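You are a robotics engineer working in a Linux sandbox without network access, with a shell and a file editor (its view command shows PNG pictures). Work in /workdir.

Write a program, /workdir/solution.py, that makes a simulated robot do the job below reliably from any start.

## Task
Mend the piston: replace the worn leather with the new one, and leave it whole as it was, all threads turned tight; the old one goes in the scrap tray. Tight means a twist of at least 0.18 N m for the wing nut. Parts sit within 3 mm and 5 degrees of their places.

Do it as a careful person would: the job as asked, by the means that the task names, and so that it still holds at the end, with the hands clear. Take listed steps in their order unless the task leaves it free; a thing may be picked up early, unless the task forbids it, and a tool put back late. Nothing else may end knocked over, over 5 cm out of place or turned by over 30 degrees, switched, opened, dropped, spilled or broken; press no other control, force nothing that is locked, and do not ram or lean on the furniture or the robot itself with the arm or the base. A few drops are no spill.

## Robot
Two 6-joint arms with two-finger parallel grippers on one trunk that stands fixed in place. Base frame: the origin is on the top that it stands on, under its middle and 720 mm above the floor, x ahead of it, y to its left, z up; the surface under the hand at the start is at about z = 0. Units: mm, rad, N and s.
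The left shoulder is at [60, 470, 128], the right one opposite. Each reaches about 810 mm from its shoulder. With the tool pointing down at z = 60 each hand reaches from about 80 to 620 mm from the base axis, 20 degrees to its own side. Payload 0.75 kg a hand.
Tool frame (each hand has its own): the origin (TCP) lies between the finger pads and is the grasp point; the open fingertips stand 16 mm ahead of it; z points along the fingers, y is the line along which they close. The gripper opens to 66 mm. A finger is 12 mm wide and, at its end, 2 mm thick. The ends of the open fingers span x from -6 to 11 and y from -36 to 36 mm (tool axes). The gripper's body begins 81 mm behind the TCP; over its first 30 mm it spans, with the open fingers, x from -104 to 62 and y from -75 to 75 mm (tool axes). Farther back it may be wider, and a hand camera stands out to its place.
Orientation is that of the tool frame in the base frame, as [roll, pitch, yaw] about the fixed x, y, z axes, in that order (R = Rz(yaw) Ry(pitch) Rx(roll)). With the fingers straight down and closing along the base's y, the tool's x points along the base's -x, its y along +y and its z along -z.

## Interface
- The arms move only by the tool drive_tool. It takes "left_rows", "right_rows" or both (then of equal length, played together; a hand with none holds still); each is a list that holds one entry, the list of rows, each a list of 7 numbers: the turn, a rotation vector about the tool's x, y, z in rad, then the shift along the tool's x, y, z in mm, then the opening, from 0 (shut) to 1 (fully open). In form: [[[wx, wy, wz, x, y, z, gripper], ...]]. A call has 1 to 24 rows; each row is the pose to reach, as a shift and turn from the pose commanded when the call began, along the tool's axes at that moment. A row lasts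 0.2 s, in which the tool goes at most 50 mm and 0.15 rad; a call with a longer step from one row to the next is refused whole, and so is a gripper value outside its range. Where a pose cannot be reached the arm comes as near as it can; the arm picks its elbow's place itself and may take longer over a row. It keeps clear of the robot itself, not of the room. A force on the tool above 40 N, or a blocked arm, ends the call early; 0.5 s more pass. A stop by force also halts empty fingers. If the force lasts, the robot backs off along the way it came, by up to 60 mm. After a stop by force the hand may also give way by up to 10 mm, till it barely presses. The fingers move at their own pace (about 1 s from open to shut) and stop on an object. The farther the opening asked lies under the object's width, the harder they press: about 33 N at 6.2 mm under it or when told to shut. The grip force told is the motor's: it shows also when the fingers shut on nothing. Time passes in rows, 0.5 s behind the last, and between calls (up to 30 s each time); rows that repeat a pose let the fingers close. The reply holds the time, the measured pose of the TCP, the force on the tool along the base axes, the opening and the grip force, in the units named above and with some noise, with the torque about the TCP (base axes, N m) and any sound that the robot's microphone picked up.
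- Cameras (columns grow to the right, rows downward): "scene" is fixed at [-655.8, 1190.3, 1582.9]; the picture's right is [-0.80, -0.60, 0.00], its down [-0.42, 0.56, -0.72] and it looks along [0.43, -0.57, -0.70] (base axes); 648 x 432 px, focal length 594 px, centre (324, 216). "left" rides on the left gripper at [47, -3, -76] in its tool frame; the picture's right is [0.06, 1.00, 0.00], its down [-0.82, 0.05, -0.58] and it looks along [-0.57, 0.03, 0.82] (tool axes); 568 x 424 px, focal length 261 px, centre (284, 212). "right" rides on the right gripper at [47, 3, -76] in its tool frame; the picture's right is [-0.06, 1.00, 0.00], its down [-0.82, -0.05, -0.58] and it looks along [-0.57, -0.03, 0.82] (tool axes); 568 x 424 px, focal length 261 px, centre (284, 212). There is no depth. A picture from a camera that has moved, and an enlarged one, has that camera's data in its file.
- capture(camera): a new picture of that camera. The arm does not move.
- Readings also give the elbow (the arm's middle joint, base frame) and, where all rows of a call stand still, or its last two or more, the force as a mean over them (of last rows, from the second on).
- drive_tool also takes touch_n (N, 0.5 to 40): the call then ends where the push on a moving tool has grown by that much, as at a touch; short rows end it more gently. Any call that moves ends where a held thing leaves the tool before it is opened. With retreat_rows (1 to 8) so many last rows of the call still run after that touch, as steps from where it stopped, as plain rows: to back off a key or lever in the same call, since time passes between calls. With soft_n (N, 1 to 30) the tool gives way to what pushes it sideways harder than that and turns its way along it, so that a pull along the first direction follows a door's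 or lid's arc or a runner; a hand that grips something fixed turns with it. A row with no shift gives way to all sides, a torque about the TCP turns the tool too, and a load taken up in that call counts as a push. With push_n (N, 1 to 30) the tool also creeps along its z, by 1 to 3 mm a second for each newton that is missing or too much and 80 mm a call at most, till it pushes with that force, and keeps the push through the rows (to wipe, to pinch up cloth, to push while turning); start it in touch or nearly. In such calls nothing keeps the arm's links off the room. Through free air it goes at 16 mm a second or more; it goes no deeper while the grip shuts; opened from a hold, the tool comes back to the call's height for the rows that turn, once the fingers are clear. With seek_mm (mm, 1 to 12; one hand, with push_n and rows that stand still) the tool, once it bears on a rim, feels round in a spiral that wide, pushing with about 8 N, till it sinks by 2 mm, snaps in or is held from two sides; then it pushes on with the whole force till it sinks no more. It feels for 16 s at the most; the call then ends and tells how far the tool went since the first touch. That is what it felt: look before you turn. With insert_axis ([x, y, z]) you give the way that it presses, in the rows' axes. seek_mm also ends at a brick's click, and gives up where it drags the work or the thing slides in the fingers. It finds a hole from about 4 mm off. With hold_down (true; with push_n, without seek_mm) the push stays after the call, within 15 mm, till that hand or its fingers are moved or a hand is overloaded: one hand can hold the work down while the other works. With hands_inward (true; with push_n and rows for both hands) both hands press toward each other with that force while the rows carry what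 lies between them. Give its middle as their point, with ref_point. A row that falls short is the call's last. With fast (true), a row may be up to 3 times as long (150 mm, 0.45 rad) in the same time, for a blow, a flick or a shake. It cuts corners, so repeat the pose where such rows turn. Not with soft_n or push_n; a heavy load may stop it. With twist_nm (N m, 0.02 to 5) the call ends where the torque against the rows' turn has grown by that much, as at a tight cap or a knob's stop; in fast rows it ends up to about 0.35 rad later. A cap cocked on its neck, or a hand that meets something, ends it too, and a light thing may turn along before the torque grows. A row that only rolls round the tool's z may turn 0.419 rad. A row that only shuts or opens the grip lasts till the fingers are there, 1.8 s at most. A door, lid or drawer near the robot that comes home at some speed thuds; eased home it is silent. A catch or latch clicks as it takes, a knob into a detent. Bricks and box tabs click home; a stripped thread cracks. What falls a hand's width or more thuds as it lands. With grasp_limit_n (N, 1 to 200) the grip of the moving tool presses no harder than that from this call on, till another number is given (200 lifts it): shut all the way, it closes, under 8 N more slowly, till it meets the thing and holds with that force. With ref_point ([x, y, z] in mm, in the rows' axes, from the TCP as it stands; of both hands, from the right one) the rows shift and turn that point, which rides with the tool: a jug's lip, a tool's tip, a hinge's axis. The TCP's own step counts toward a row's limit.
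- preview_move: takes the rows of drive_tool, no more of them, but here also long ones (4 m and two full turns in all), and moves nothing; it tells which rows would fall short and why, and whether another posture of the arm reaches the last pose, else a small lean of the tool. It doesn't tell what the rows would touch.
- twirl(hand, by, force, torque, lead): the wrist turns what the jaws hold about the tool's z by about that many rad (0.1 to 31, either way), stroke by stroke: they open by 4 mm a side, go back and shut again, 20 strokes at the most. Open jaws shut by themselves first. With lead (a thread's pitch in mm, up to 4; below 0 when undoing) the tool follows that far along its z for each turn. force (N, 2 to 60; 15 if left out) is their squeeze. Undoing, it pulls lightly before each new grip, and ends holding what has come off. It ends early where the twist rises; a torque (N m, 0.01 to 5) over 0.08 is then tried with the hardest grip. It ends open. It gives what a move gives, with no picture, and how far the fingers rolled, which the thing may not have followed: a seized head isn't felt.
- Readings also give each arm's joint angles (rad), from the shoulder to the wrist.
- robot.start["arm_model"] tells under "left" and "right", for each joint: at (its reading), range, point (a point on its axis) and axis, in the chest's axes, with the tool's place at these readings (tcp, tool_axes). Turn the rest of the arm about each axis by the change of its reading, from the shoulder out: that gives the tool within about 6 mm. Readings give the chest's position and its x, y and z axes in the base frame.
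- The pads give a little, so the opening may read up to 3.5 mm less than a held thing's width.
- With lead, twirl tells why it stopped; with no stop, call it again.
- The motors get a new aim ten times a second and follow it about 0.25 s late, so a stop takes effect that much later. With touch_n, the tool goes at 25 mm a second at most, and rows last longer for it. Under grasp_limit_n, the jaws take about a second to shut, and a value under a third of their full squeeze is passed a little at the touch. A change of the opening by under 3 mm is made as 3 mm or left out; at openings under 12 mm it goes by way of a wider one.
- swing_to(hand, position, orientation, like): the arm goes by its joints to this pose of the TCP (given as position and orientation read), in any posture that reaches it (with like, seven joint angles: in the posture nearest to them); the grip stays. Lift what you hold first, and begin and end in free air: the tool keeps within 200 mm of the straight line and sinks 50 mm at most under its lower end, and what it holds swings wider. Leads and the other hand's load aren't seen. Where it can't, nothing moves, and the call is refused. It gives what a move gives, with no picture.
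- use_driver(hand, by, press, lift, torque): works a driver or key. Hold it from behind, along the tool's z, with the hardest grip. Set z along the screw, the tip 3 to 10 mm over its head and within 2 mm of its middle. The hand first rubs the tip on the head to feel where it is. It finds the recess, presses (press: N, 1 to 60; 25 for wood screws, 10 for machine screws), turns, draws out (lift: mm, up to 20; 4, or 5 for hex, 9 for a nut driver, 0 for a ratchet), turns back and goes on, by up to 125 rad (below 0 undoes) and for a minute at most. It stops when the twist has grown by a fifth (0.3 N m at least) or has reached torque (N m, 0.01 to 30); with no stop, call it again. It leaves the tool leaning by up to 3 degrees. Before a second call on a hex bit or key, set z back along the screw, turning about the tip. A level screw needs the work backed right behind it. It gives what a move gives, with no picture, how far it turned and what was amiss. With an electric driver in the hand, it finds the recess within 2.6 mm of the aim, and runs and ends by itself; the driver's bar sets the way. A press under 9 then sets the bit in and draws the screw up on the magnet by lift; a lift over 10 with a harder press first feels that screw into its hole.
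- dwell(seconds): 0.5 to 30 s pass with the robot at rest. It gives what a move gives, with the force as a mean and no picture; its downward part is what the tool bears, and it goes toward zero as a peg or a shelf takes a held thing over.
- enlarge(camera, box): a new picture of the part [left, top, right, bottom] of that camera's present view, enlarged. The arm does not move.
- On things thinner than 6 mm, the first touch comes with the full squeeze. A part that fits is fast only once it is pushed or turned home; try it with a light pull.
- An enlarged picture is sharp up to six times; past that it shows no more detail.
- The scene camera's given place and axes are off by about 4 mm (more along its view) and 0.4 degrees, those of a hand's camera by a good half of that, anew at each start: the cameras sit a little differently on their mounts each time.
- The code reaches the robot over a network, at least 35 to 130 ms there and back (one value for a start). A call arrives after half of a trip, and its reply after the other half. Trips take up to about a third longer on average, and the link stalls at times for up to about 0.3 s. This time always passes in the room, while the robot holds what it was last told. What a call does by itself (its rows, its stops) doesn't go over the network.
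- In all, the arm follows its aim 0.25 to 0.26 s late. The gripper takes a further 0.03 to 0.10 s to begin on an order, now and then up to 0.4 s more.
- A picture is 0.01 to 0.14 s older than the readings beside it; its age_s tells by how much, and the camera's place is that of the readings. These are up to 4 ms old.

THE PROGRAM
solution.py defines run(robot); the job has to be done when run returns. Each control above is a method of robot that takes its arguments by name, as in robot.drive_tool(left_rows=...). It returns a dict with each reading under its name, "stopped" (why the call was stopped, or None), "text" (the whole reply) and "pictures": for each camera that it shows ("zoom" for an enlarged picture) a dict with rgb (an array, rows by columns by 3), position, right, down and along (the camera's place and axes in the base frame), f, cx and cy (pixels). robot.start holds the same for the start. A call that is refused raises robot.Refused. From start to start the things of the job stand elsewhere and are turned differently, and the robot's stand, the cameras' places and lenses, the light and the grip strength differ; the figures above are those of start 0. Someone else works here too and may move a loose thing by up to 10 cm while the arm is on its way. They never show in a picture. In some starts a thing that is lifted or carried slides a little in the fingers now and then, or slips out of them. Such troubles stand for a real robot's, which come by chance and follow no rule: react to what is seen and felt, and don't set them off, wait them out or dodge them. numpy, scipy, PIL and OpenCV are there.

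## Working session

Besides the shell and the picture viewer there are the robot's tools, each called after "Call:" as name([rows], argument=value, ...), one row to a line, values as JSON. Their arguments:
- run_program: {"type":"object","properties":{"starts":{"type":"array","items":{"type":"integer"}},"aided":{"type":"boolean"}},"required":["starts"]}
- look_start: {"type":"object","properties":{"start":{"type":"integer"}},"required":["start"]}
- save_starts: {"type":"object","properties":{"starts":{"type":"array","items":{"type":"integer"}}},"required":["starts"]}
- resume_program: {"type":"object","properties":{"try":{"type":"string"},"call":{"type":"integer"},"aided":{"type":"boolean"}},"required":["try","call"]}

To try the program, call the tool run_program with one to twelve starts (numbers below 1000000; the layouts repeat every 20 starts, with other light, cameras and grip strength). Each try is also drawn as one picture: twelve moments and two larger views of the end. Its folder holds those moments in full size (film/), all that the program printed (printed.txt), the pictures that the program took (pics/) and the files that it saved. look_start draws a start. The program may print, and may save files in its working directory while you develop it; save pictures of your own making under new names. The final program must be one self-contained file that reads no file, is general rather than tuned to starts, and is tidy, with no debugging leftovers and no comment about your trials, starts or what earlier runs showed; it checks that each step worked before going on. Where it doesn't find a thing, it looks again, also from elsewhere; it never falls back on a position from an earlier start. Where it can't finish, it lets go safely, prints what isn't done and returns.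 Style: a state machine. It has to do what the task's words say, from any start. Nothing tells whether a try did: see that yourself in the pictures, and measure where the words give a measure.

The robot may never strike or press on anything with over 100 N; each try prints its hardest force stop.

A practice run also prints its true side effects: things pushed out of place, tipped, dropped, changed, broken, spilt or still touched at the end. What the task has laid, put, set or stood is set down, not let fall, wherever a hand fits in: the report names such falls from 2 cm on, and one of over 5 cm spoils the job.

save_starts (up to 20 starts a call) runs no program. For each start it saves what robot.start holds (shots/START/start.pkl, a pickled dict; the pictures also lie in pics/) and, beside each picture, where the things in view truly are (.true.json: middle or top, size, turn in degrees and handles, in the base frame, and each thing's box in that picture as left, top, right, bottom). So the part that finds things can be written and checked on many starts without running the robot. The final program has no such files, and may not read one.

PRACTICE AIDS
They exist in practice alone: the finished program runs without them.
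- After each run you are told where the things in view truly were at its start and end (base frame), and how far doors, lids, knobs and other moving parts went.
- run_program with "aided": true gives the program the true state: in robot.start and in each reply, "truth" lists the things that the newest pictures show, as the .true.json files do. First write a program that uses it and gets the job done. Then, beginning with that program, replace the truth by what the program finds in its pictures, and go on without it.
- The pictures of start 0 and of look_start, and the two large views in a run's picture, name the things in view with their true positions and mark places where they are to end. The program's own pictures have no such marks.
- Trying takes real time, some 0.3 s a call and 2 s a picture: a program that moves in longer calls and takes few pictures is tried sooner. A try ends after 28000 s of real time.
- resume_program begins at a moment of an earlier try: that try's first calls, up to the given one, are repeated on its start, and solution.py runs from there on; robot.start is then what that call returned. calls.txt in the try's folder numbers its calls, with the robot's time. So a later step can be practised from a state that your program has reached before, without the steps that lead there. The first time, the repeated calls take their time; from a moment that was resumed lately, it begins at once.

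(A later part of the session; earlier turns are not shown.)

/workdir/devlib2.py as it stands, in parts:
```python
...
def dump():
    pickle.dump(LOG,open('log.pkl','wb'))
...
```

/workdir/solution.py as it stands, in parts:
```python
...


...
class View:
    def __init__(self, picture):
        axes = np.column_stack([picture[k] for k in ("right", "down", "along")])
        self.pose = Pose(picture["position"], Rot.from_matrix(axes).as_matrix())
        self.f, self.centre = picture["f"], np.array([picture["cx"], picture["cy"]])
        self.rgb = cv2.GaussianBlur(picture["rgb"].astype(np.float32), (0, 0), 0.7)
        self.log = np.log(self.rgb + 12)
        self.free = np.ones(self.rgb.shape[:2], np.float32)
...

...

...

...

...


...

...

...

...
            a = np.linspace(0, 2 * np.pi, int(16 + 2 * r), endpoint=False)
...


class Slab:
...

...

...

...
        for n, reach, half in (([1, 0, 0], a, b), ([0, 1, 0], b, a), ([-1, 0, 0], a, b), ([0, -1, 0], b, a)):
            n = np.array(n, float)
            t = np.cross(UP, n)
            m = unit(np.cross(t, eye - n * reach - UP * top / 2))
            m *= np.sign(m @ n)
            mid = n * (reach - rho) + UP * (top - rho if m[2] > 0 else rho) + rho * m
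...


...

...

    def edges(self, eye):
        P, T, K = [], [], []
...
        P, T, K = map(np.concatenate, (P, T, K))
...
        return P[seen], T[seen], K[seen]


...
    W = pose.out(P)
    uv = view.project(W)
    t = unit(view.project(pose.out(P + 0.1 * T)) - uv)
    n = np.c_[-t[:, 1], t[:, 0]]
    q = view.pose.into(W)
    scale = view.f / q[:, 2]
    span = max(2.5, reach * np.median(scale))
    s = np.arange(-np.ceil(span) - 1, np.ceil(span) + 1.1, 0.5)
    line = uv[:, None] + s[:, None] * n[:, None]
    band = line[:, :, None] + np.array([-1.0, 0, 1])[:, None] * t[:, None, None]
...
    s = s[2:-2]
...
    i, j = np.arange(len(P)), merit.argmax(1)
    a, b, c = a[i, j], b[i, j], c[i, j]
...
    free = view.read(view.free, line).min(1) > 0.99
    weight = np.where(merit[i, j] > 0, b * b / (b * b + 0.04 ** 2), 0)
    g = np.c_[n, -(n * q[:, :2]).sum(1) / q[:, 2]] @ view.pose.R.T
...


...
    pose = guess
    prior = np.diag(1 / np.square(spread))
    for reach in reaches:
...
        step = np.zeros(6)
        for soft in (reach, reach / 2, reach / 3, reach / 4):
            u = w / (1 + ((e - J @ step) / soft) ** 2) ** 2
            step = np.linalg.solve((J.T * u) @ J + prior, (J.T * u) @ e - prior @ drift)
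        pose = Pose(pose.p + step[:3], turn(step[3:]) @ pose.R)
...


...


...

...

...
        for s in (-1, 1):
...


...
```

View /workdir/tmp/a.png

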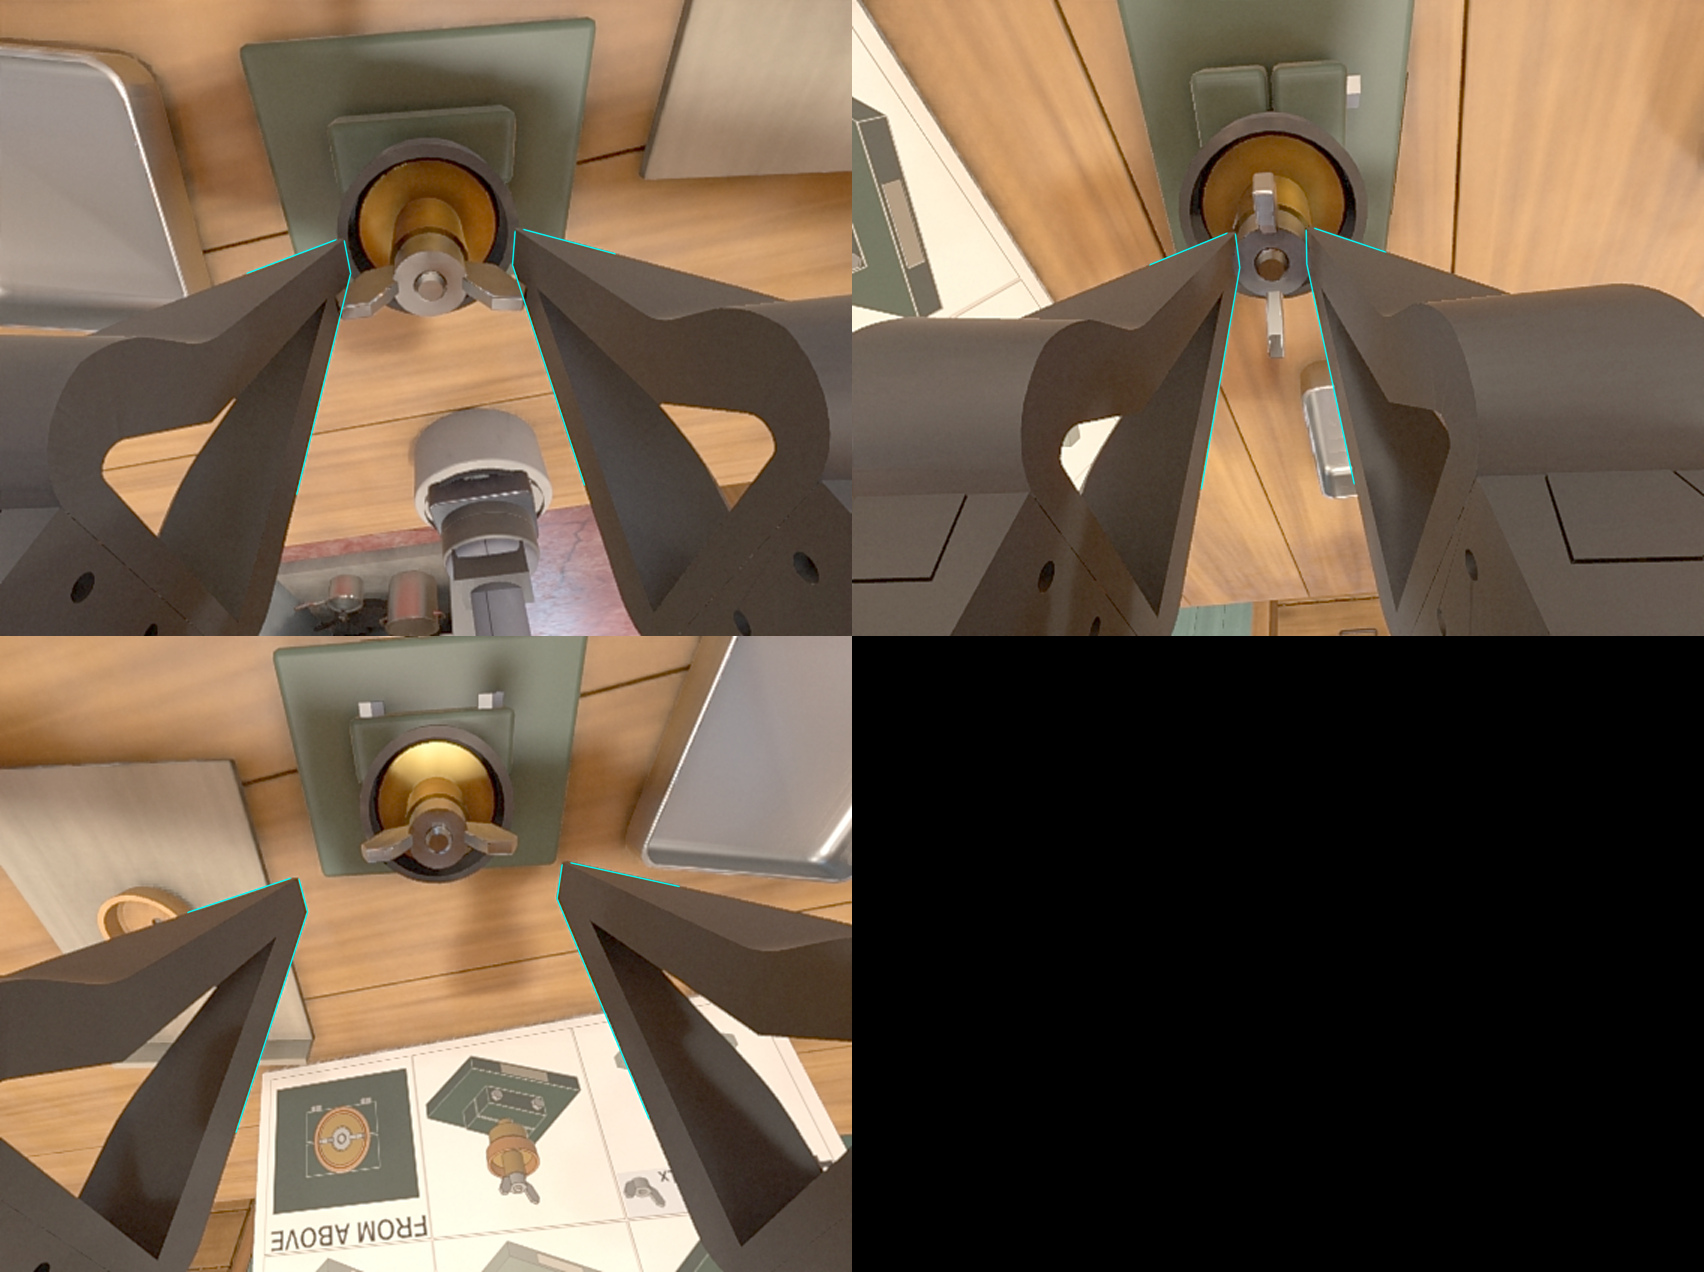

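```bash
cd /workdir && cat > vis1.py <<'E'
import cv2
import numpy as np
from scipy.spatial.transform import Rotation as Rot

UP = np.array([0.0, 0.0, 1.0])


def unit(v):
    return v / np.maximum(np.linalg.norm(v, axis=-1, keepdims=True), 1e-9)


def turn(vector):
    return Rot.from_rotvec(vector).as_matrix()


def rotvec(R):
    return Rot.from_matrix(R).as_rotvec()


def wrap(angle, period=2 * np.pi):
    return (angle + period / 2) % period - period / 2


def between(a, b):
    """The smallest rotation that takes direction a to direction b."""
    axis = np.cross(a, b)
    return turn(unit(axis) * np.arctan2(np.linalg.norm(axis), a @ b))


class Pose:
    def __init__(self, p=(0, 0, 0), R=np.eye(3)):
        self.p, self.R = np.array(p, float), np.array(R, float)

    def __matmul__(self, other):
        return Pose(self.out(other.p), self.R @ other.R)

    def __add__(self, shift):
        return Pose(self.p + shift, self.R)

    def inv(self):
        return Pose(-self.R.T @ self.p, self.R.T)

    def out(self, points):
        return np.asarray(points, float) @ self.R.T + self.p

    def into(self, points):
        return (np.asarray(points, float) - self.p) @ self.R

    @property
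    def axis(self):
        return self.R[:, 2]

    @property
    def yaw(self):
        return np.arctan2(self.R[1, 0], self.R[0, 0])


def screw(z, angle=0.0):
    return Pose(UP * z, turn(UP * angle))


class View:
    def __init__(self, picture):
        axes = np.column_stack([picture[k] for k in ("right", "down", "along")])
        self.pose = Pose(picture["position"], Rot.from_matrix(axes).as_matrix())
        self.f, self.centre = picture["f"], np.array([picture["cx"], picture["cy"]])
        self.rgb = cv2.GaussianBlur(picture["rgb"].astype(np.float32), (0, 0), 0.7)
        self.log = np.log(self.rgb + 12)
        self.free = np.ones(self.rgb.shape[:2], np.float32)
        self.size = np.array(self.free.shape[::-1])

    def project(self, points):
        q = self.pose.into(points)
        return self.centre + self.f * q[..., :2] / np.maximum(q[..., 2:], 1.0)

    def read(self, image, uv):
        flat = (uv.reshape(-1, 2) - 0.5).astype(np.float32)
        grid = np.pad(flat, ((0, -len(flat) % 1024), (0, 0))).reshape(-1, 1024, 2)
        got = cv2.remap(image, grid, None, cv2.INTER_LINEAR, borderValue=0)
        return got.reshape(-1, *image.shape[2:])[:len(flat)].reshape(uv.shape[:-1] + image.shape[2:])

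    def cover(self, points):
        hull = cv2.convexHull(np.clip(self.project(points), -9e3, 9e3).astype(np.int32))
        cv2.fillConvexPoly(self.free, hull, 0)

    def cover_fingers(self, tool, width):
        corners = np.array([[9, -0.7, 16.5], [-2, -0.7, 16.5], [-35, 7.5, -70], [28, 41, -58],
                            [28, 110, -58], [-35, 110, -70], [17, 22, -18]]) + [0, width / 2, 0]
        for side in (-1, 1):
            self.cover(tool.out(corners * [1, side, 1]))

    def tensor(self, blur):
        g = cv2.GaussianBlur(self.log, (0, 0), blur)
        gx, gy = (cv2.Sobel(g, cv2.CV_32F, *d, scale=0.125 * (0.7 + blur)) for d in ((1, 0), (0, 1)))
        return np.stack([(gx * gx).sum(2), (gx * gy).sum(2), (gy * gy).sum(2)], -1) * self.free[..., None]


def segment(a, b, step=2.0):
    a, b = np.array(a, float), np.array(b, float)
    n = max(2, int(np.linalg.norm(b - a) / step))
    return a + ((np.arange(n) + 0.5) / n)[:, None] * (b - a), np.tile(unit(b - a), (n, 1))


class Outline:
    """A polygon in (r, z), with a quick test of what lies inside it."""

    def __init__(self, corners):
        self.corners = np.array(corners, float)
        self.map = np.zeros((1302, 302), np.uint8)
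        cv2.fillPoly(self.map, [np.round(self.corners * 10 + [0, 1]).astype(np.int32)], 1)
        self.map = cv2.erode(self.map, np.ones((3, 3), np.uint8))

    def holds(self, r, z):
        return self.map[np.clip(z * 10 + 1.5, 0, 1301).astype(int), np.clip(r * 10 + 0.5, 0, 301).astype(int)] > 0

    def sides(self):
        return zip(self.corners, np.roll(self.corners, -1, 0))


class Turned:
    """A solid of revolution, with or without a pair of flat wings along its x."""

    def __init__(self, profile, rings, wing=None):
        self.profile, self.rings, self.wing = Outline(profile), rings, wing and Outline(wing)

    def holds(self, q):
        inside = self.profile.holds(np.hypot(q[..., 0], q[..., 1]), q[..., 2])
        if self.wing:
            inside |= (np.abs(q[..., 1]) < 1.9) & self.wing.holds(np.abs(q[..., 0]), q[..., 2])
        return inside

    def lines(self, eye):
        for r, z in self.profile.corners[self.rings]:
            a = np.linspace(0, 2 * np.pi, int(16 + 2 * r), endpoint=False)
            yield np.c_[r * np.cos(a), r * np.sin(a), 0 * a + z], np.c_[-np.sin(a), np.cos(a), 0 * a]
        for (r, z0), (r1, z1) in self.profile.sides():
            if r == r1 and z1 > z0 + 5 and np.hypot(*eye[:2]) > 1.2 * r:
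                for side in (-1, 1):
                    a = np.arctan2(eye[1], eye[0]) + side * np.arccos(r / np.hypot(*eye[:2]))
                    yield segment(*([r * np.cos(a), r * np.sin(a), z] for z in (z0, z1)), 3.0)
        if self.wing:
            for (r0, z0), (r1, z1) in list(self.wing.sides())[:-1]:
                for x in (-1, 1):
                    for y in (-2, 2):
                        yield segment([x * r0, y, z0], [x * r1, y, z1])


class Slab:
    """A flat box on the table, seen by its outline; its edges are rounded."""

    def __init__(self, a, b, top, radius):
        self.a, self.b, self.top, self.radius = a, b, top, radius

    def holds(self, q):
        return np.zeros(q.shape[:-1], bool)

    def lines(self, eye):
        a, b, top, rho = self.a, self.b, self.top, self.radius
        for n, reach, half in (([1, 0, 0], a, b), ([0, 1, 0], b, a), ([-1, 0, 0], a, b), ([0, -1, 0], b, a)):
            n = np.array(n, float)
            t = np.cross(UP, n)
            m = unit(np.cross(t, eye - n * reach - UP * top / 2))
            m *= np.sign(m @ n)
            mid = n * (reach - rho) + UP * (top - rho if m[2] > 0 else rho) + rho * m
            yield segment(mid + t * (4 - half), mid + t * (half - 4), 3.0)


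class Model:
    """Bodies at fixed places in one frame; 'screens' only hide what is behind them."""

    def __init__(self, bodies, screens=()):
        self.bodies, self.screens = list(bodies), list(screens)

    def edges(self, eye):
        P, T, K = [], [], []
        for body, place in self.bodies:
            for p, t in body.lines(place.into(eye)):
                P.append(place.out(p))
                T.append(t @ place.R.T)
                K.append(np.full(len(p), isinstance(body, Slab)))
        P, T, K = map(np.concatenate, (P, T, K))
        steps = np.r_[np.arange(0.7, 30, 0.7), np.arange(30, 170, 2.0)]
        rays = P[:, None] + unit(eye - P)[:, None] * steps[:, None]
        seen = np.ones(len(P), bool)
        for body, place in self.bodies + self.screens:
            seen &= ~body.holds(place.into(rays)).any(1)
        return P[seen], T[seen], K[seen]


PLATE = Slab(70, 55, 14, 3)
BOARD = Slab(80, 110, 8, 1)
ROD = Turned([(0, 55), (22, 55), (22, 70), (4, 70), (4, 116.8), (2.8, 118), (0, 118)], [2, 4])
LEATHER = Turned([(4.5, 0), (25.5, 0), (27.8, 4), (27.8, 18), (24.4, 18), (24.4, 4), (4.5, 4)], [3, 4, 6])
FOLLOWER = Turned([(4.5, 0), (22, 0), (22, 6), (11, 6), (11, 30), (4.5, 30)], [2, 4, 5])
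NUT = Turned([(4.3, 0), (9.5, 0), (9.5, 11), (4.3, 11)], [2, 3],
             [(9, 0), (18, 8), (23, 17), (22, 22), (16, 21), (9, 11)])


def match(view, model, pose, reach):
    """Looks across each edge of the model for the nearest edge of the picture."""
    P, T, slab = model.edges(pose.into(view.pose.p))
    W = pose.out(P)
    uv = view.project(W)
    t = unit(view.project(pose.out(P + 0.1 * T)) - uv)
    n = np.c_[-t[:, 1], t[:, 0]]
    q = view.pose.into(W)
    scale = view.f / q[:, 2]
    span = max(2.5, reach * np.median(scale))
    s = np.arange(-np.ceil(span) - 1, np.ceil(span) + 1.1, 0.5)
    line = uv[:, None] + s[:, None] * n[:, None]
    band = line[:, :, None] + np.array([-1.0, 0, 1])[:, None] * t[:, None, None]
    colour = view.read(view.rgb, band).mean(2)
    change = colour[:, 2:] - colour[:, :-2]
    slope = np.linalg.norm(change / (colour.mean(1, keepdims=True) + 12), axis=-1)
    slope = np.where(slab[:, None], np.maximum(change[..., 0] - change[..., 1], 0) / 50, slope)
    s = s[2:-2]
    a, b, c = slope[:, :-2], slope[:, 1:-1], slope[:, 2:]
    merit = np.where((b > a) & (b >= c), b, 0) * np.exp(-(s / span) ** 2)
    i, j = np.arange(len(P)), merit.argmax(1)
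    a, b, c = a[i, j], b[i, j], c[i, j]
    off = s[j] + 0.25 * (a - c) / np.minimum(a - 2 * b + c, -1e-6)
    free = view.read(view.free, line).min(1) > 0.99
    weight = np.where(merit[i, j] > 0, b * b / (b * b + 0.04 ** 2), 0)
    g = np.c_[n, -(n * q[:, :2]).sum(1) / q[:, 2]] @ view.pose.R.T
    return np.c_[g, np.cross(W - pose.p, g)][free], (off / scale)[free], weight[free]


def fit(views, model, guess, spread, reaches):
    """The pose at which the model's edges lie on the pictures' edges, and the share of them that do."""
    pose = guess
    prior = np.diag(1 / np.square(spread))
    for reach in reaches:
        J, e, w = map(np.concatenate, zip(*[match(v, model, pose, reach) for v in views]))
        drift = np.r_[pose.p - guess.p, rotvec(pose.R @ guess.R.T)]
        step = np.zeros(6)
        for soft in (reach, reach / 2, reach / 3, reach / 4):
            u = w / (1 + ((e - J @ step) / soft) ** 2) ** 2
            step = np.linalg.solve((J.T * u) @ J + prior, (J.T * u) @ e - prior @ drift)
        pose = Pose(pose.p + step[:3], turn(step[3:]) @ pose.R)
    return pose, np.sum(w * (np.abs(e - J @ step) < reach)) / max(len(w), 30)


def edge_score(view, field, points, tangents):
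    uv = view.project(points)
    t = unit(view.project(points + 0.1 * tangents) - uv)
    xx, xy, yy = np.moveaxis(view.read(field, uv), -1, 0)
    across = xx * t[..., 1] ** 2 - 2 * xy * t[..., 0] * t[..., 1] + yy * t[..., 0] ** 2
    along = xx + yy - across
    return ((across - along) / (across + along + 0.04 ** 2)).mean(-1)


def grid(half, step, half_z=0.0):
    s, z = (np.arange(-h, h + step / 2, step) for h in (half, half_z))
    return np.stack(np.meshgrid(s, s, z), -1).reshape(-1, 3)


def search(view, model, poses, shifts, blur):
    """The best of the poses, each tried at each of the shifts, and its score."""
    field, best = view.tensor(blur), (-9.0, None)
    for pose in poses:
        P, T, _ = model.edges(pose.into(view.pose.p))
        P, T = pose.out(P), T @ pose.R.T
        score = np.concatenate([edge_score(view, field, P + part[:, None], T)
                                for part in np.array_split(shifts, 1 + len(shifts) // 2000)])
        if score.max() > best[0]:
            best = (score.max(), pose + shifts[score.argmax()])
    return best[1], best[0]


def search_lean(view, model, pose):
    P, T, slab = model.edges(pose.into(view.pose.p))
    P, T = P[~slab], T[~slab]
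    leans = np.radians(grid(4, 0.25))
    score = edge_score(view, view.tensor(0.5), pose.out(P + np.cross(leans[:, None], P - 8 * UP)), T @ pose.R.T)
    R = turn(leans[score.argmax()])
    return pose @ Pose(8 * UP - R @ UP * 8, R), score.max()


def wood_chroma(view):
    rgb = view.rgb[::4, ::4].reshape(-1, 3) + 2
    c = np.log(rgb[:, :2] / rgb[:, 1:])
    return np.median(c[(c[:, 0] > 0.25) & (c[:, 1] > 0.3) & (rgb[:, 0] > 70)], 0)


def find_plate(view, centre, half):
    c = np.log((view.rgb[..., :2] + 2) / (view.rgb[..., 1:] + 2)) - wood_chroma(view)
    green = ((c[..., 0] < -0.38) & (c[..., 1] > -0.45) & (view.rgb[..., 1] > 15)).astype(np.float32) * view.free
    wood = ((np.abs(c[..., 0]) < 0.2) & (np.abs(c[..., 1]) < 0.25)).astype(np.float32) * view.free
    s = np.arange(-half - 100, half + 100, 2.0)
    X, Y = np.meshgrid(centre[0] + s, centre[1] + s)
    uv = view.project(np.stack([X, Y, np.full(X.shape, 10.0)], -1))
    green, wood = view.read(green.astype(np.float32), uv), view.read(wood.astype(np.float32), uv)
    k = np.arange(-50, 51) * 2.0
    best = (-9,)
    for yaw in np.radians(np.arange(0, 180, 4)):
        u = np.abs(k * np.cos(yaw) + k[:, None] * np.sin(yaw))
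        v = np.abs(-k * np.sin(yaw) + k[:, None] * np.cos(yaw))
        d = np.maximum(u - 70, v - 55)
        inner, outer = ((d < 0) & (d > -22)).astype(np.float32), ((d > 0) & (d < 14)).astype(np.float32)
        score = (cv2.matchTemplate(green - wood, inner / inner.sum(), cv2.TM_CCORR)
                 + cv2.matchTemplate(wood - green, outer / outer.sum(), cv2.TM_CCORR))
        i, j = np.unravel_index(score.argmax(), score.shape)
        if score[i, j] > best[0]:
            best = (score[i, j], Pose([X[i + 50, j + 50], Y[i + 50, j + 50], 0], turn(UP * yaw)))
    return best[1], best[0]


class Fingers:
    """The outline of the open fingers as the hand's own camera sees it."""

    def holds(self, q):
        return np.zeros(q.shape[:-1], bool)

    def lines(self, eye):
        for s in (-1, 1):
            yield segment([6.6, s * 32.9, 15.9], [0, s * 32.9, 15.9], 0.8)
            yield segment([-2.6, s * 33.2, 12.8], [-19, s * 37.8, -32], 2.4)
            yield segment([13.2, s * 45.4, -8.4], [8.6, s * 35.6, 14.3], 1.3)


def calibrate(view, tool):
    model = Model([(Fingers(), Pose())])
    guess, score = search(view, model, [tool], grid(8, 1.0, 8), 1.2)
    pose, share = fit([view], model, guess, [5, 5, 5, .002, .002, .002], [1.5, 1, .8, .6])
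    return tool.into(pose.p), share
E
cat > exp2.py <<'E'
import pickle
np.set_printoptions(precision=2,suppress=True,linewidth=200)
LOG=[]
def keep(tag,r):
    LOG.append((tag,r)); return r
def reading(r,h): return Pose(r[h+'_position'],Rot.from_euler('xyz',r[h+'_orientation']).as_matrix())
def down(yaw,tilt=0):
    return (Rot.from_euler('z',yaw)*Rot.from_euler('y',tilt)).as_matrix()@np.diag([-1.,1,-1])
def tr(r,*names):
    return ' '.join('%s %s y%s t%s'%(t['name'][:4],t['centre'],t['yaw'],t['tilt']) for t in r.get('truth',[]) if 'centre' in t and any(n in t['name'] for n in names))
class Arm:
    def __init__(s,robot,h):
        s.r=robot;s.h=h;s.cmd=reading(robot.start,h);s.g=1;s.last=robot.start
        v=View(robot.start['pictures'][h]); s.mount=s.cmd.inv()@v.pose
        s.off,q=calibrate(v,s.cmd); print(h,'mount',s.off,q)
    @property
    def pose(s): return reading(s.last,s.h)
    @property
    def width(s): return s.last[s.h+'_gripper_width']
    @property
    def q7(s): return s.last[s.h+'_joint angles'][6]
    @property
    def F(s): return np.array(s.last.get(s.h+'_mean force',s.last[s.h+'_wrist_force']))
    def view(s,pic,tag,r):
        v=View(pic); v.tool=v.pose@s.mount.inv(); v.pose.p-=v.tool.R@s.off; v.cover_fingers(v.tool,s.width)
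        LOG.append((tag,dict(r,off=s.off,tool=(v.tool.p,v.tool.R),width=s.width,hand=s.h))); return v
    def look(s,tag=''):
        r=s.r.capture(camera=s.h); s.truth=r; s.v=s.view(r['pictures'][s.h],tag,r); return s.v
    def zoom(s,P,half,tag='z'):
        u,v=s.v.project(P); H,W=424,568; hh=half*H/W
        u=np.clip(u,half,W-half); v=np.clip(v,hh,H-hh)
        r=s.r.enlarge(camera=s.h,box=[int(u-half),int(v-hh),int(u+half),int(v+hh)])
        return s.view(r['pictures']['zoom'],tag,r)
    def show(s,r,tag=''):
        s.last=r; P=s.pose
        LOG.append(('move',dict(r,pictures={},cmd=(s.cmd.p,s.cmd.R),hand=s.h)))
        print(tag,'t',r['clock'],'p',P.p,'dp',P.p-s.cmd.p,'F',s.F,'M',r[s.h+'_moment'],'q7',s.q7,'w',s.width,r[s.h+'_finger_force'],r['stopped'] or '',[l for l in r['text'].split('\n') if not l.startswith(('left','right','chest','clock'))] or '')
    def go(s,T=None,g=None,step=30,rstep=0.12,hold=1,tag='',**kw):
        T=s.cmd if T is None else T
        g=s.g if g is None else g
        D=s.cmd.inv()@T; d=D.p; w=Rot.from_matrix(D.R).as_rotvec()
        n=int(max(1,np.ceil(np.linalg.norm(d)/step),np.ceil(np.linalg.norm(w)/rstep)))
        if n+hold>24:
            s.go(s.cmd@Pose(d/2,turn(w/2)),g,step,rstep,0,tag,**kw); return s.go(T,g,step,rstep,hold,tag,**kw)
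        rows=[[*(w*k/n),*(d*k/n),g] for k in range(1,n+1)]
        rows+= [rows[-1]]*hold
        r=s.r.drive_tool(**{s.h+'_rows':[[list(map(float,x)) for x in rows]]},**kw)
        s.cmd=T;s.g=g
        s.show(r,tag)
        return r
    def rel(s,T,**kw):
        P=s.pose; return s.go(Pose(s.cmd.p+T.p-P.p,T.R@P.R.T@s.cmd.R),**kw)
    def settle(s,T,n=5,tol=.6,ztol=1.0):
        for i in range(n):
            e=T.p-s.pose.p
            if np.hypot(*e[:2])<tol and abs(e[2])<ztol and np.linalg.norm(rotvec(T.R@s.pose.R.T))<.012: break
            s.rel(T,tag='  set')
        print('   err',s.pose.p-T.p,np.degrees(rotvec(s.pose.R@T.R.T)))
    def roll(s,a,dz=0,n=None,g=None,tag='roll',hold=0,**kw):
        n=n or int(np.ceil(abs(a)/.4)); g=s.g if g is None else g
        rows=[[0,0,float(a*k/n),0,0,float(dz*k/n),g] for k in range(1,n+1)]
        r=s.r.drive_tool(**{s.h+'_rows':[rows+rows[-1:]*hold]},**kw); s.cmd=s.cmd@Pose([0,0,dz],turn(UP*a)); s.g=g; s.show(r,tag); return r
    def slide(s,T,step=3,n=40,tag='slide',stall=3):
        """along the vertical to the height of T, kept on T's axis"""
        slow=0
        for i in range(n):
            P=s.pose; d=T.into(P.p)[2]
            if abs(d)<.5: return True
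            k=np.clip(d,-step,step)
            s.rel(T@screw(d-k),tag=tag)
            slow=slow+1 if abs(d-T.into(s.pose.p)[2])<.3*abs(k) else 0
            if slow>=stall: return False
def stack(n):
    return [(PLATE,Pose()),(ROD,Pose())]+[(LEATHER,screw(70)),(FOLLOWER,screw(74))][:n]
def see_stand(A,c,n,screens=(),tag='stand'):
    v=A.look(tag); g,sc=find_plate(v,c,40)
    p1,_=fit([v],Model(stack(n)[:1],stack(n)[1:]+list(screens)),g,[20,20,20,.1,.1,.1],[10,6,4,3,2])
    full=Model(stack(n),screens)
    p1,s=search_lean(v,full,p1)
    p2,_=fit([v],full,p1,[20,20,20,.1,.1,.1],[1.5,1.5,1.2])
    z=A.zoom(p2.out([0,0,95]),100)
    p3,q=fit([v,z],full,p2,[2,2,2,.01,.01,.01],[1.2,1,.8,.6])
    print('stand',sc,s,p3.out([0,0,118]),p3.R[:,2],q, tr(A.truth,'rod','wing','foll','leather'))
    return p3
def on(S,z,yaw,x=0,tilt=0):
    return Pose(S.out([0,0,z]),between(UP,S.axis)@down(yaw,tilt))@Pose([-x,0,0])
def see_part(A,body,guess,half,tag,yaws=(0,)):
    v=A.look(tag); m=Model([(body,Pose())])
    p,s=search(v,m,[guess@screw(0,a) for a in yaws],grid(half,1.0,min(half,6)),1.0)
    p,_=fit([v],m,p,[5,5,5,.03,.03,.03,][:5]+[.2],[2,1.5,1.2])
    z=A.zoom(p.out([0,0,10]),110)
    p,q=fit([z],m,p,[3,3,3,.03,.03,.1],[1.2,1,.8,.6])
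    L=v.tool.inv()@p
    print(tag,s,q,p.p,p.axis,'in tool',L.p,L.axis,tr(A.truth,'wing','foll','leather'))
    return p,L
def run(robot):
  try:
    T={t['name']:t for t in robot.start['truth']}
    c=np.array(T['clamped piston rod']['centre']); c[2]=0
    R=Arm(robot,'right');L=Arm(robot,'left')
    keep('start',robot.start)
    L.go(Pose([200,300,276],down(0)))
    R.go(Pose(c+[-25,0,220],down(0))); R.go(Pose(c+[-25,0,170],down(0)))
    nut=[(NUT,screw(104))]
    S=see_stand(R,c,2,nut)
    q0=R.q7; Y=lambda q7: q0-q7
    yaw=Y(1.3)+wrap(S.yaw-Y(1.3),np.pi)   # wings along the tool's x
    if yaw>Y(1.3): yaw-=np.pi
    if q0-yaw>2.9: print('range'); yaw+=np.pi
    R.settle(on(S,150,yaw),3,1,2)
    Sa=see_stand(R,c,2,nut)
    R.roll(-np.pi); R.go(tag='still')
    Sb=see_stand(R,c,2,nut)
    R.roll(np.pi)
    S=Pose((Sa.p+Sb.p)/2,Sa.R@turn(rotvec(Sa.R.T@Sb.R)/2)) if abs(wrap(Sa.yaw-Sb.yaw))<1 else Sa
    A=np.radians(235)
    for i in range(15):
        R.settle(on(S,125,yaw),4,1,2)
        R.go(g=27/66,hold=0,tag='narrow')
        if i==0:
            R.look('fork')
            for k in range(8): R.roll(-.15,hold=1)
            R.roll(-A+1.2)
        else: R.roll(-A)
        if i in (0,1,5,10,11,12,13,14): R.look('fork'); print(i,tr(R.truth,'wing','rod'))
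        R.go(g=1,hold=0,tag='open'); R.roll(A)
    R.settle(on(S,150,yaw),3,1,2)
    S=see_stand(R,c,2,[(NUT,screw(111))])
    N,_=see_part(R,NUT,S@screw(111),2,'nut',np.arange(0,np.pi,.1))
    yaw=wrap(N.yaw,np.pi)
    R.settle(on(S,150,yaw),3,1,2)
    S=see_stand(R,c,2,[(NUT,screw(111))])
    R.settle(on(S,127,yaw,2.5))
    R.go(g=0,tag='shut')
    see_part(R,NUT,N,2,'nut held')
    R.slide(on(S,150,yaw,2.5),3,stall=6)
    see_part(R,NUT,R.pose@on(S,127,yaw,2.5).inv()@N,3,'nut lifted')
  finally: pickle.dump(LOG,open('log.pkl','wb'))
E
cat vis1.py exp2.py > solution.py && python -c "import solution"
```

```text
(no output)
```

Call:
run_program(starts=[1], aided=true)

```text
start 1: the program ran to its end; ended at 285 s after 253 calls; force stops 0; side effects: none; picture: runs/007_start1/film.png
truly, at the start (base frame, mm): clamped piston rod middle [225.0, -10.0, 59.0], turned -100.0 degrees; new leather middle [275.0, -207.0, 17.0], turned -74.0 degrees; brass follower middle [225.0, -10.0, 89.0], turned -100.0 degrees; wing nut middle [225.0, -10.0, 115.0], turned -100.0 degrees; worn leather middle [225.0, -10.0, 79.0], turned -100.0 degrees; plunger scrap top [254.0, 171.0, 4.0], turned -108.0 degrees; spares board middle [289.0, -213.0, 15.0], turned -101.0 degrees; scrap tray middle [254.0, 171.0, 14.0], turned -108.0 degrees; piston leaflet middle [533.0, -6.0, 133.0], turned -88.0 degrees
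truly, at the end (base frame, mm): clamped piston rod middle [226.0, -7.0, 59.0], turned -100.0 degrees; new leather middle [275.0, -207.0, 17.0], turned -74.0 degrees; brass follower middle [226.0, -7.0, 89.0], turned -100.0 degrees; wing nut middle [226.0, -7.0, 116.0], turned -65.0 degrees; worn leather middle [226.0, -7.0, 79.0], turned -100.0 degrees; plunger scrap top [254.0, 171.0, 4.0], turned -108.0 degrees; scrap tray middle [254.0, 171.0, 14.0], turned -108.0 degrees
 p [140.2 236.4 138.8] dp [-8558.77 16524.58  1973.97] F [ 0.2  9.2 -1. ] M [0.15, 0.22, -0.15] q7 0.937 w 0.0 22.9  ['stops so far: 5']
slide t 274.0 p [140.4 236.7 138.2] dp [-8576.98 16662.84  1963.92] F [-0.4  8.4 -0.7] M [0.17, 0.33, -0.2] q7 0.934 w 0.0 23.0  ['stops so far: 5']
slide t 274.8 p [141.3 238.4 136.9] dp [-8594.49 16802.5   1953.18] F [-0.5  5.8 -0.4] M [0.09, 0.23, -0.09] q7 0.939 w 0.0 23.4  ['stops so far: 5']
slide t 275.6 p [141.1 238.7 136.7] dp [-8612.61 16941.82  1943.49] F [-0.5  8.5 -0.5] M [-0.05, 0.37, -0.1] q7 0.937 w 0.0 22.8  ['stops so far: 5']
slide t 276.4 p [141.7 237.6 135.5] dp [-8629.94 17079.74  1932.81] F [ 1.7  9.2 -1.3] M [0.16, 0.2, -0.14] q7 0.93 w 0.0 22.9  ['stops so far: 5']
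slide t 277.4 p [141.9 238.2 135. ] dp [-8647.51 17219.01  1922.86] F [ 0.2  8.1 -0.7] M [0.06, 0.34, -0.12] q7 0.937 w 0.0 23.2  ['stops so far: 5']
slide t 278.2 p [142.5 238.9 134. ] dp [-8664.69 17358.39  1912.41] F [0.8 6.2 0.4] M [0.1, 0.3, -0.17] q7 0.934 w 0.0 23.3  ['stops so far: 5']
slide t 279.0 p [143.2 239.7 133. ] dp [-8681.42 17498.56  1901.93] F [ 0.6  8.3 -0.5] M [0.13, 0.22, -0.12] q7 0.932 w 0.0 23.1  ['stops so far: 5']
slide t 280.0 p [142.7 238.6 132.1] dp [-8699.34 17636.83  1891.55] F [ 0.8  7.  -2.5] M [-0.03, 0.07, -0.01] q7 0.932 w 0.0 23.7  ['stops so far: 5']
slide t 280.8 p [143.9 239.3 131.1] dp [-8715.54 17776.82  1881.09] F [ 0.   8.6 -1.5] M [0.1, 0.33, -0.19] q7 0.93 w 0.0 23.0  ['stops so far: 5']
slide t 281.6 p [144.3 239.9 130.3] dp [-8732.53 17916.71  1870.82] F [0.3 9.3 0. ] M [0.1, 0.24, -0.14] q7 0.935 w 0.0 23.5  ['stops so far: 5']
slide t 282.4 p [145.2 240.4 129.5] dp [-8748.28 18057.21  1860.43] F [-0.3  4.4  0.5] M [0.08, 0.36, -0.19] q7 0.934 w 0.0 23.7  ['stops so far: 5']
slide t 283.2 p [144.1 241.  128.8] dp [-8766.03 18197.81  1850.14] F [ 0.2  9.7 -2.2] M [0.06, 0.23, -0.14] q7 0.932 w 0.0 23.5  ['stops so far: 5']
slide t 284.0 p [144.9 240.2 128.2] dp [-8781.98 18337.55  1839.2 ] F [ 0.3  7.6 -1.5] M [0.05, 0.2, -0.13] q7 0.93 w 0.0 23.2  ['stops so far: 5']
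slide t 284.8 p [145.8 240.5 127.3] dp [-8797.82 18478.4   1827.96] F [ 0.9  6.5 -0.8] M [0.08, 0.27, -0.18] q7 0.929 w 0.0 22.7  ['stops so far: 5']
nut lifted 0.16412934911588437 0.64605373 [149.69 258.46 135.86] [-0.06 -0.95 -0.29] in tool [ 3.56 -1.98 21.08] [ 0.01  0.01 -1.  ] new  [275.0, -207.0, 17.0] y-74.0 t0 bras [226.0, -7.0, 89.0] y-100.0 t0 wing [226.0, -7.0, 116.0] y-65.0 t0 worn [226.0, -7.0, 79.0] y-100.0 t0
```

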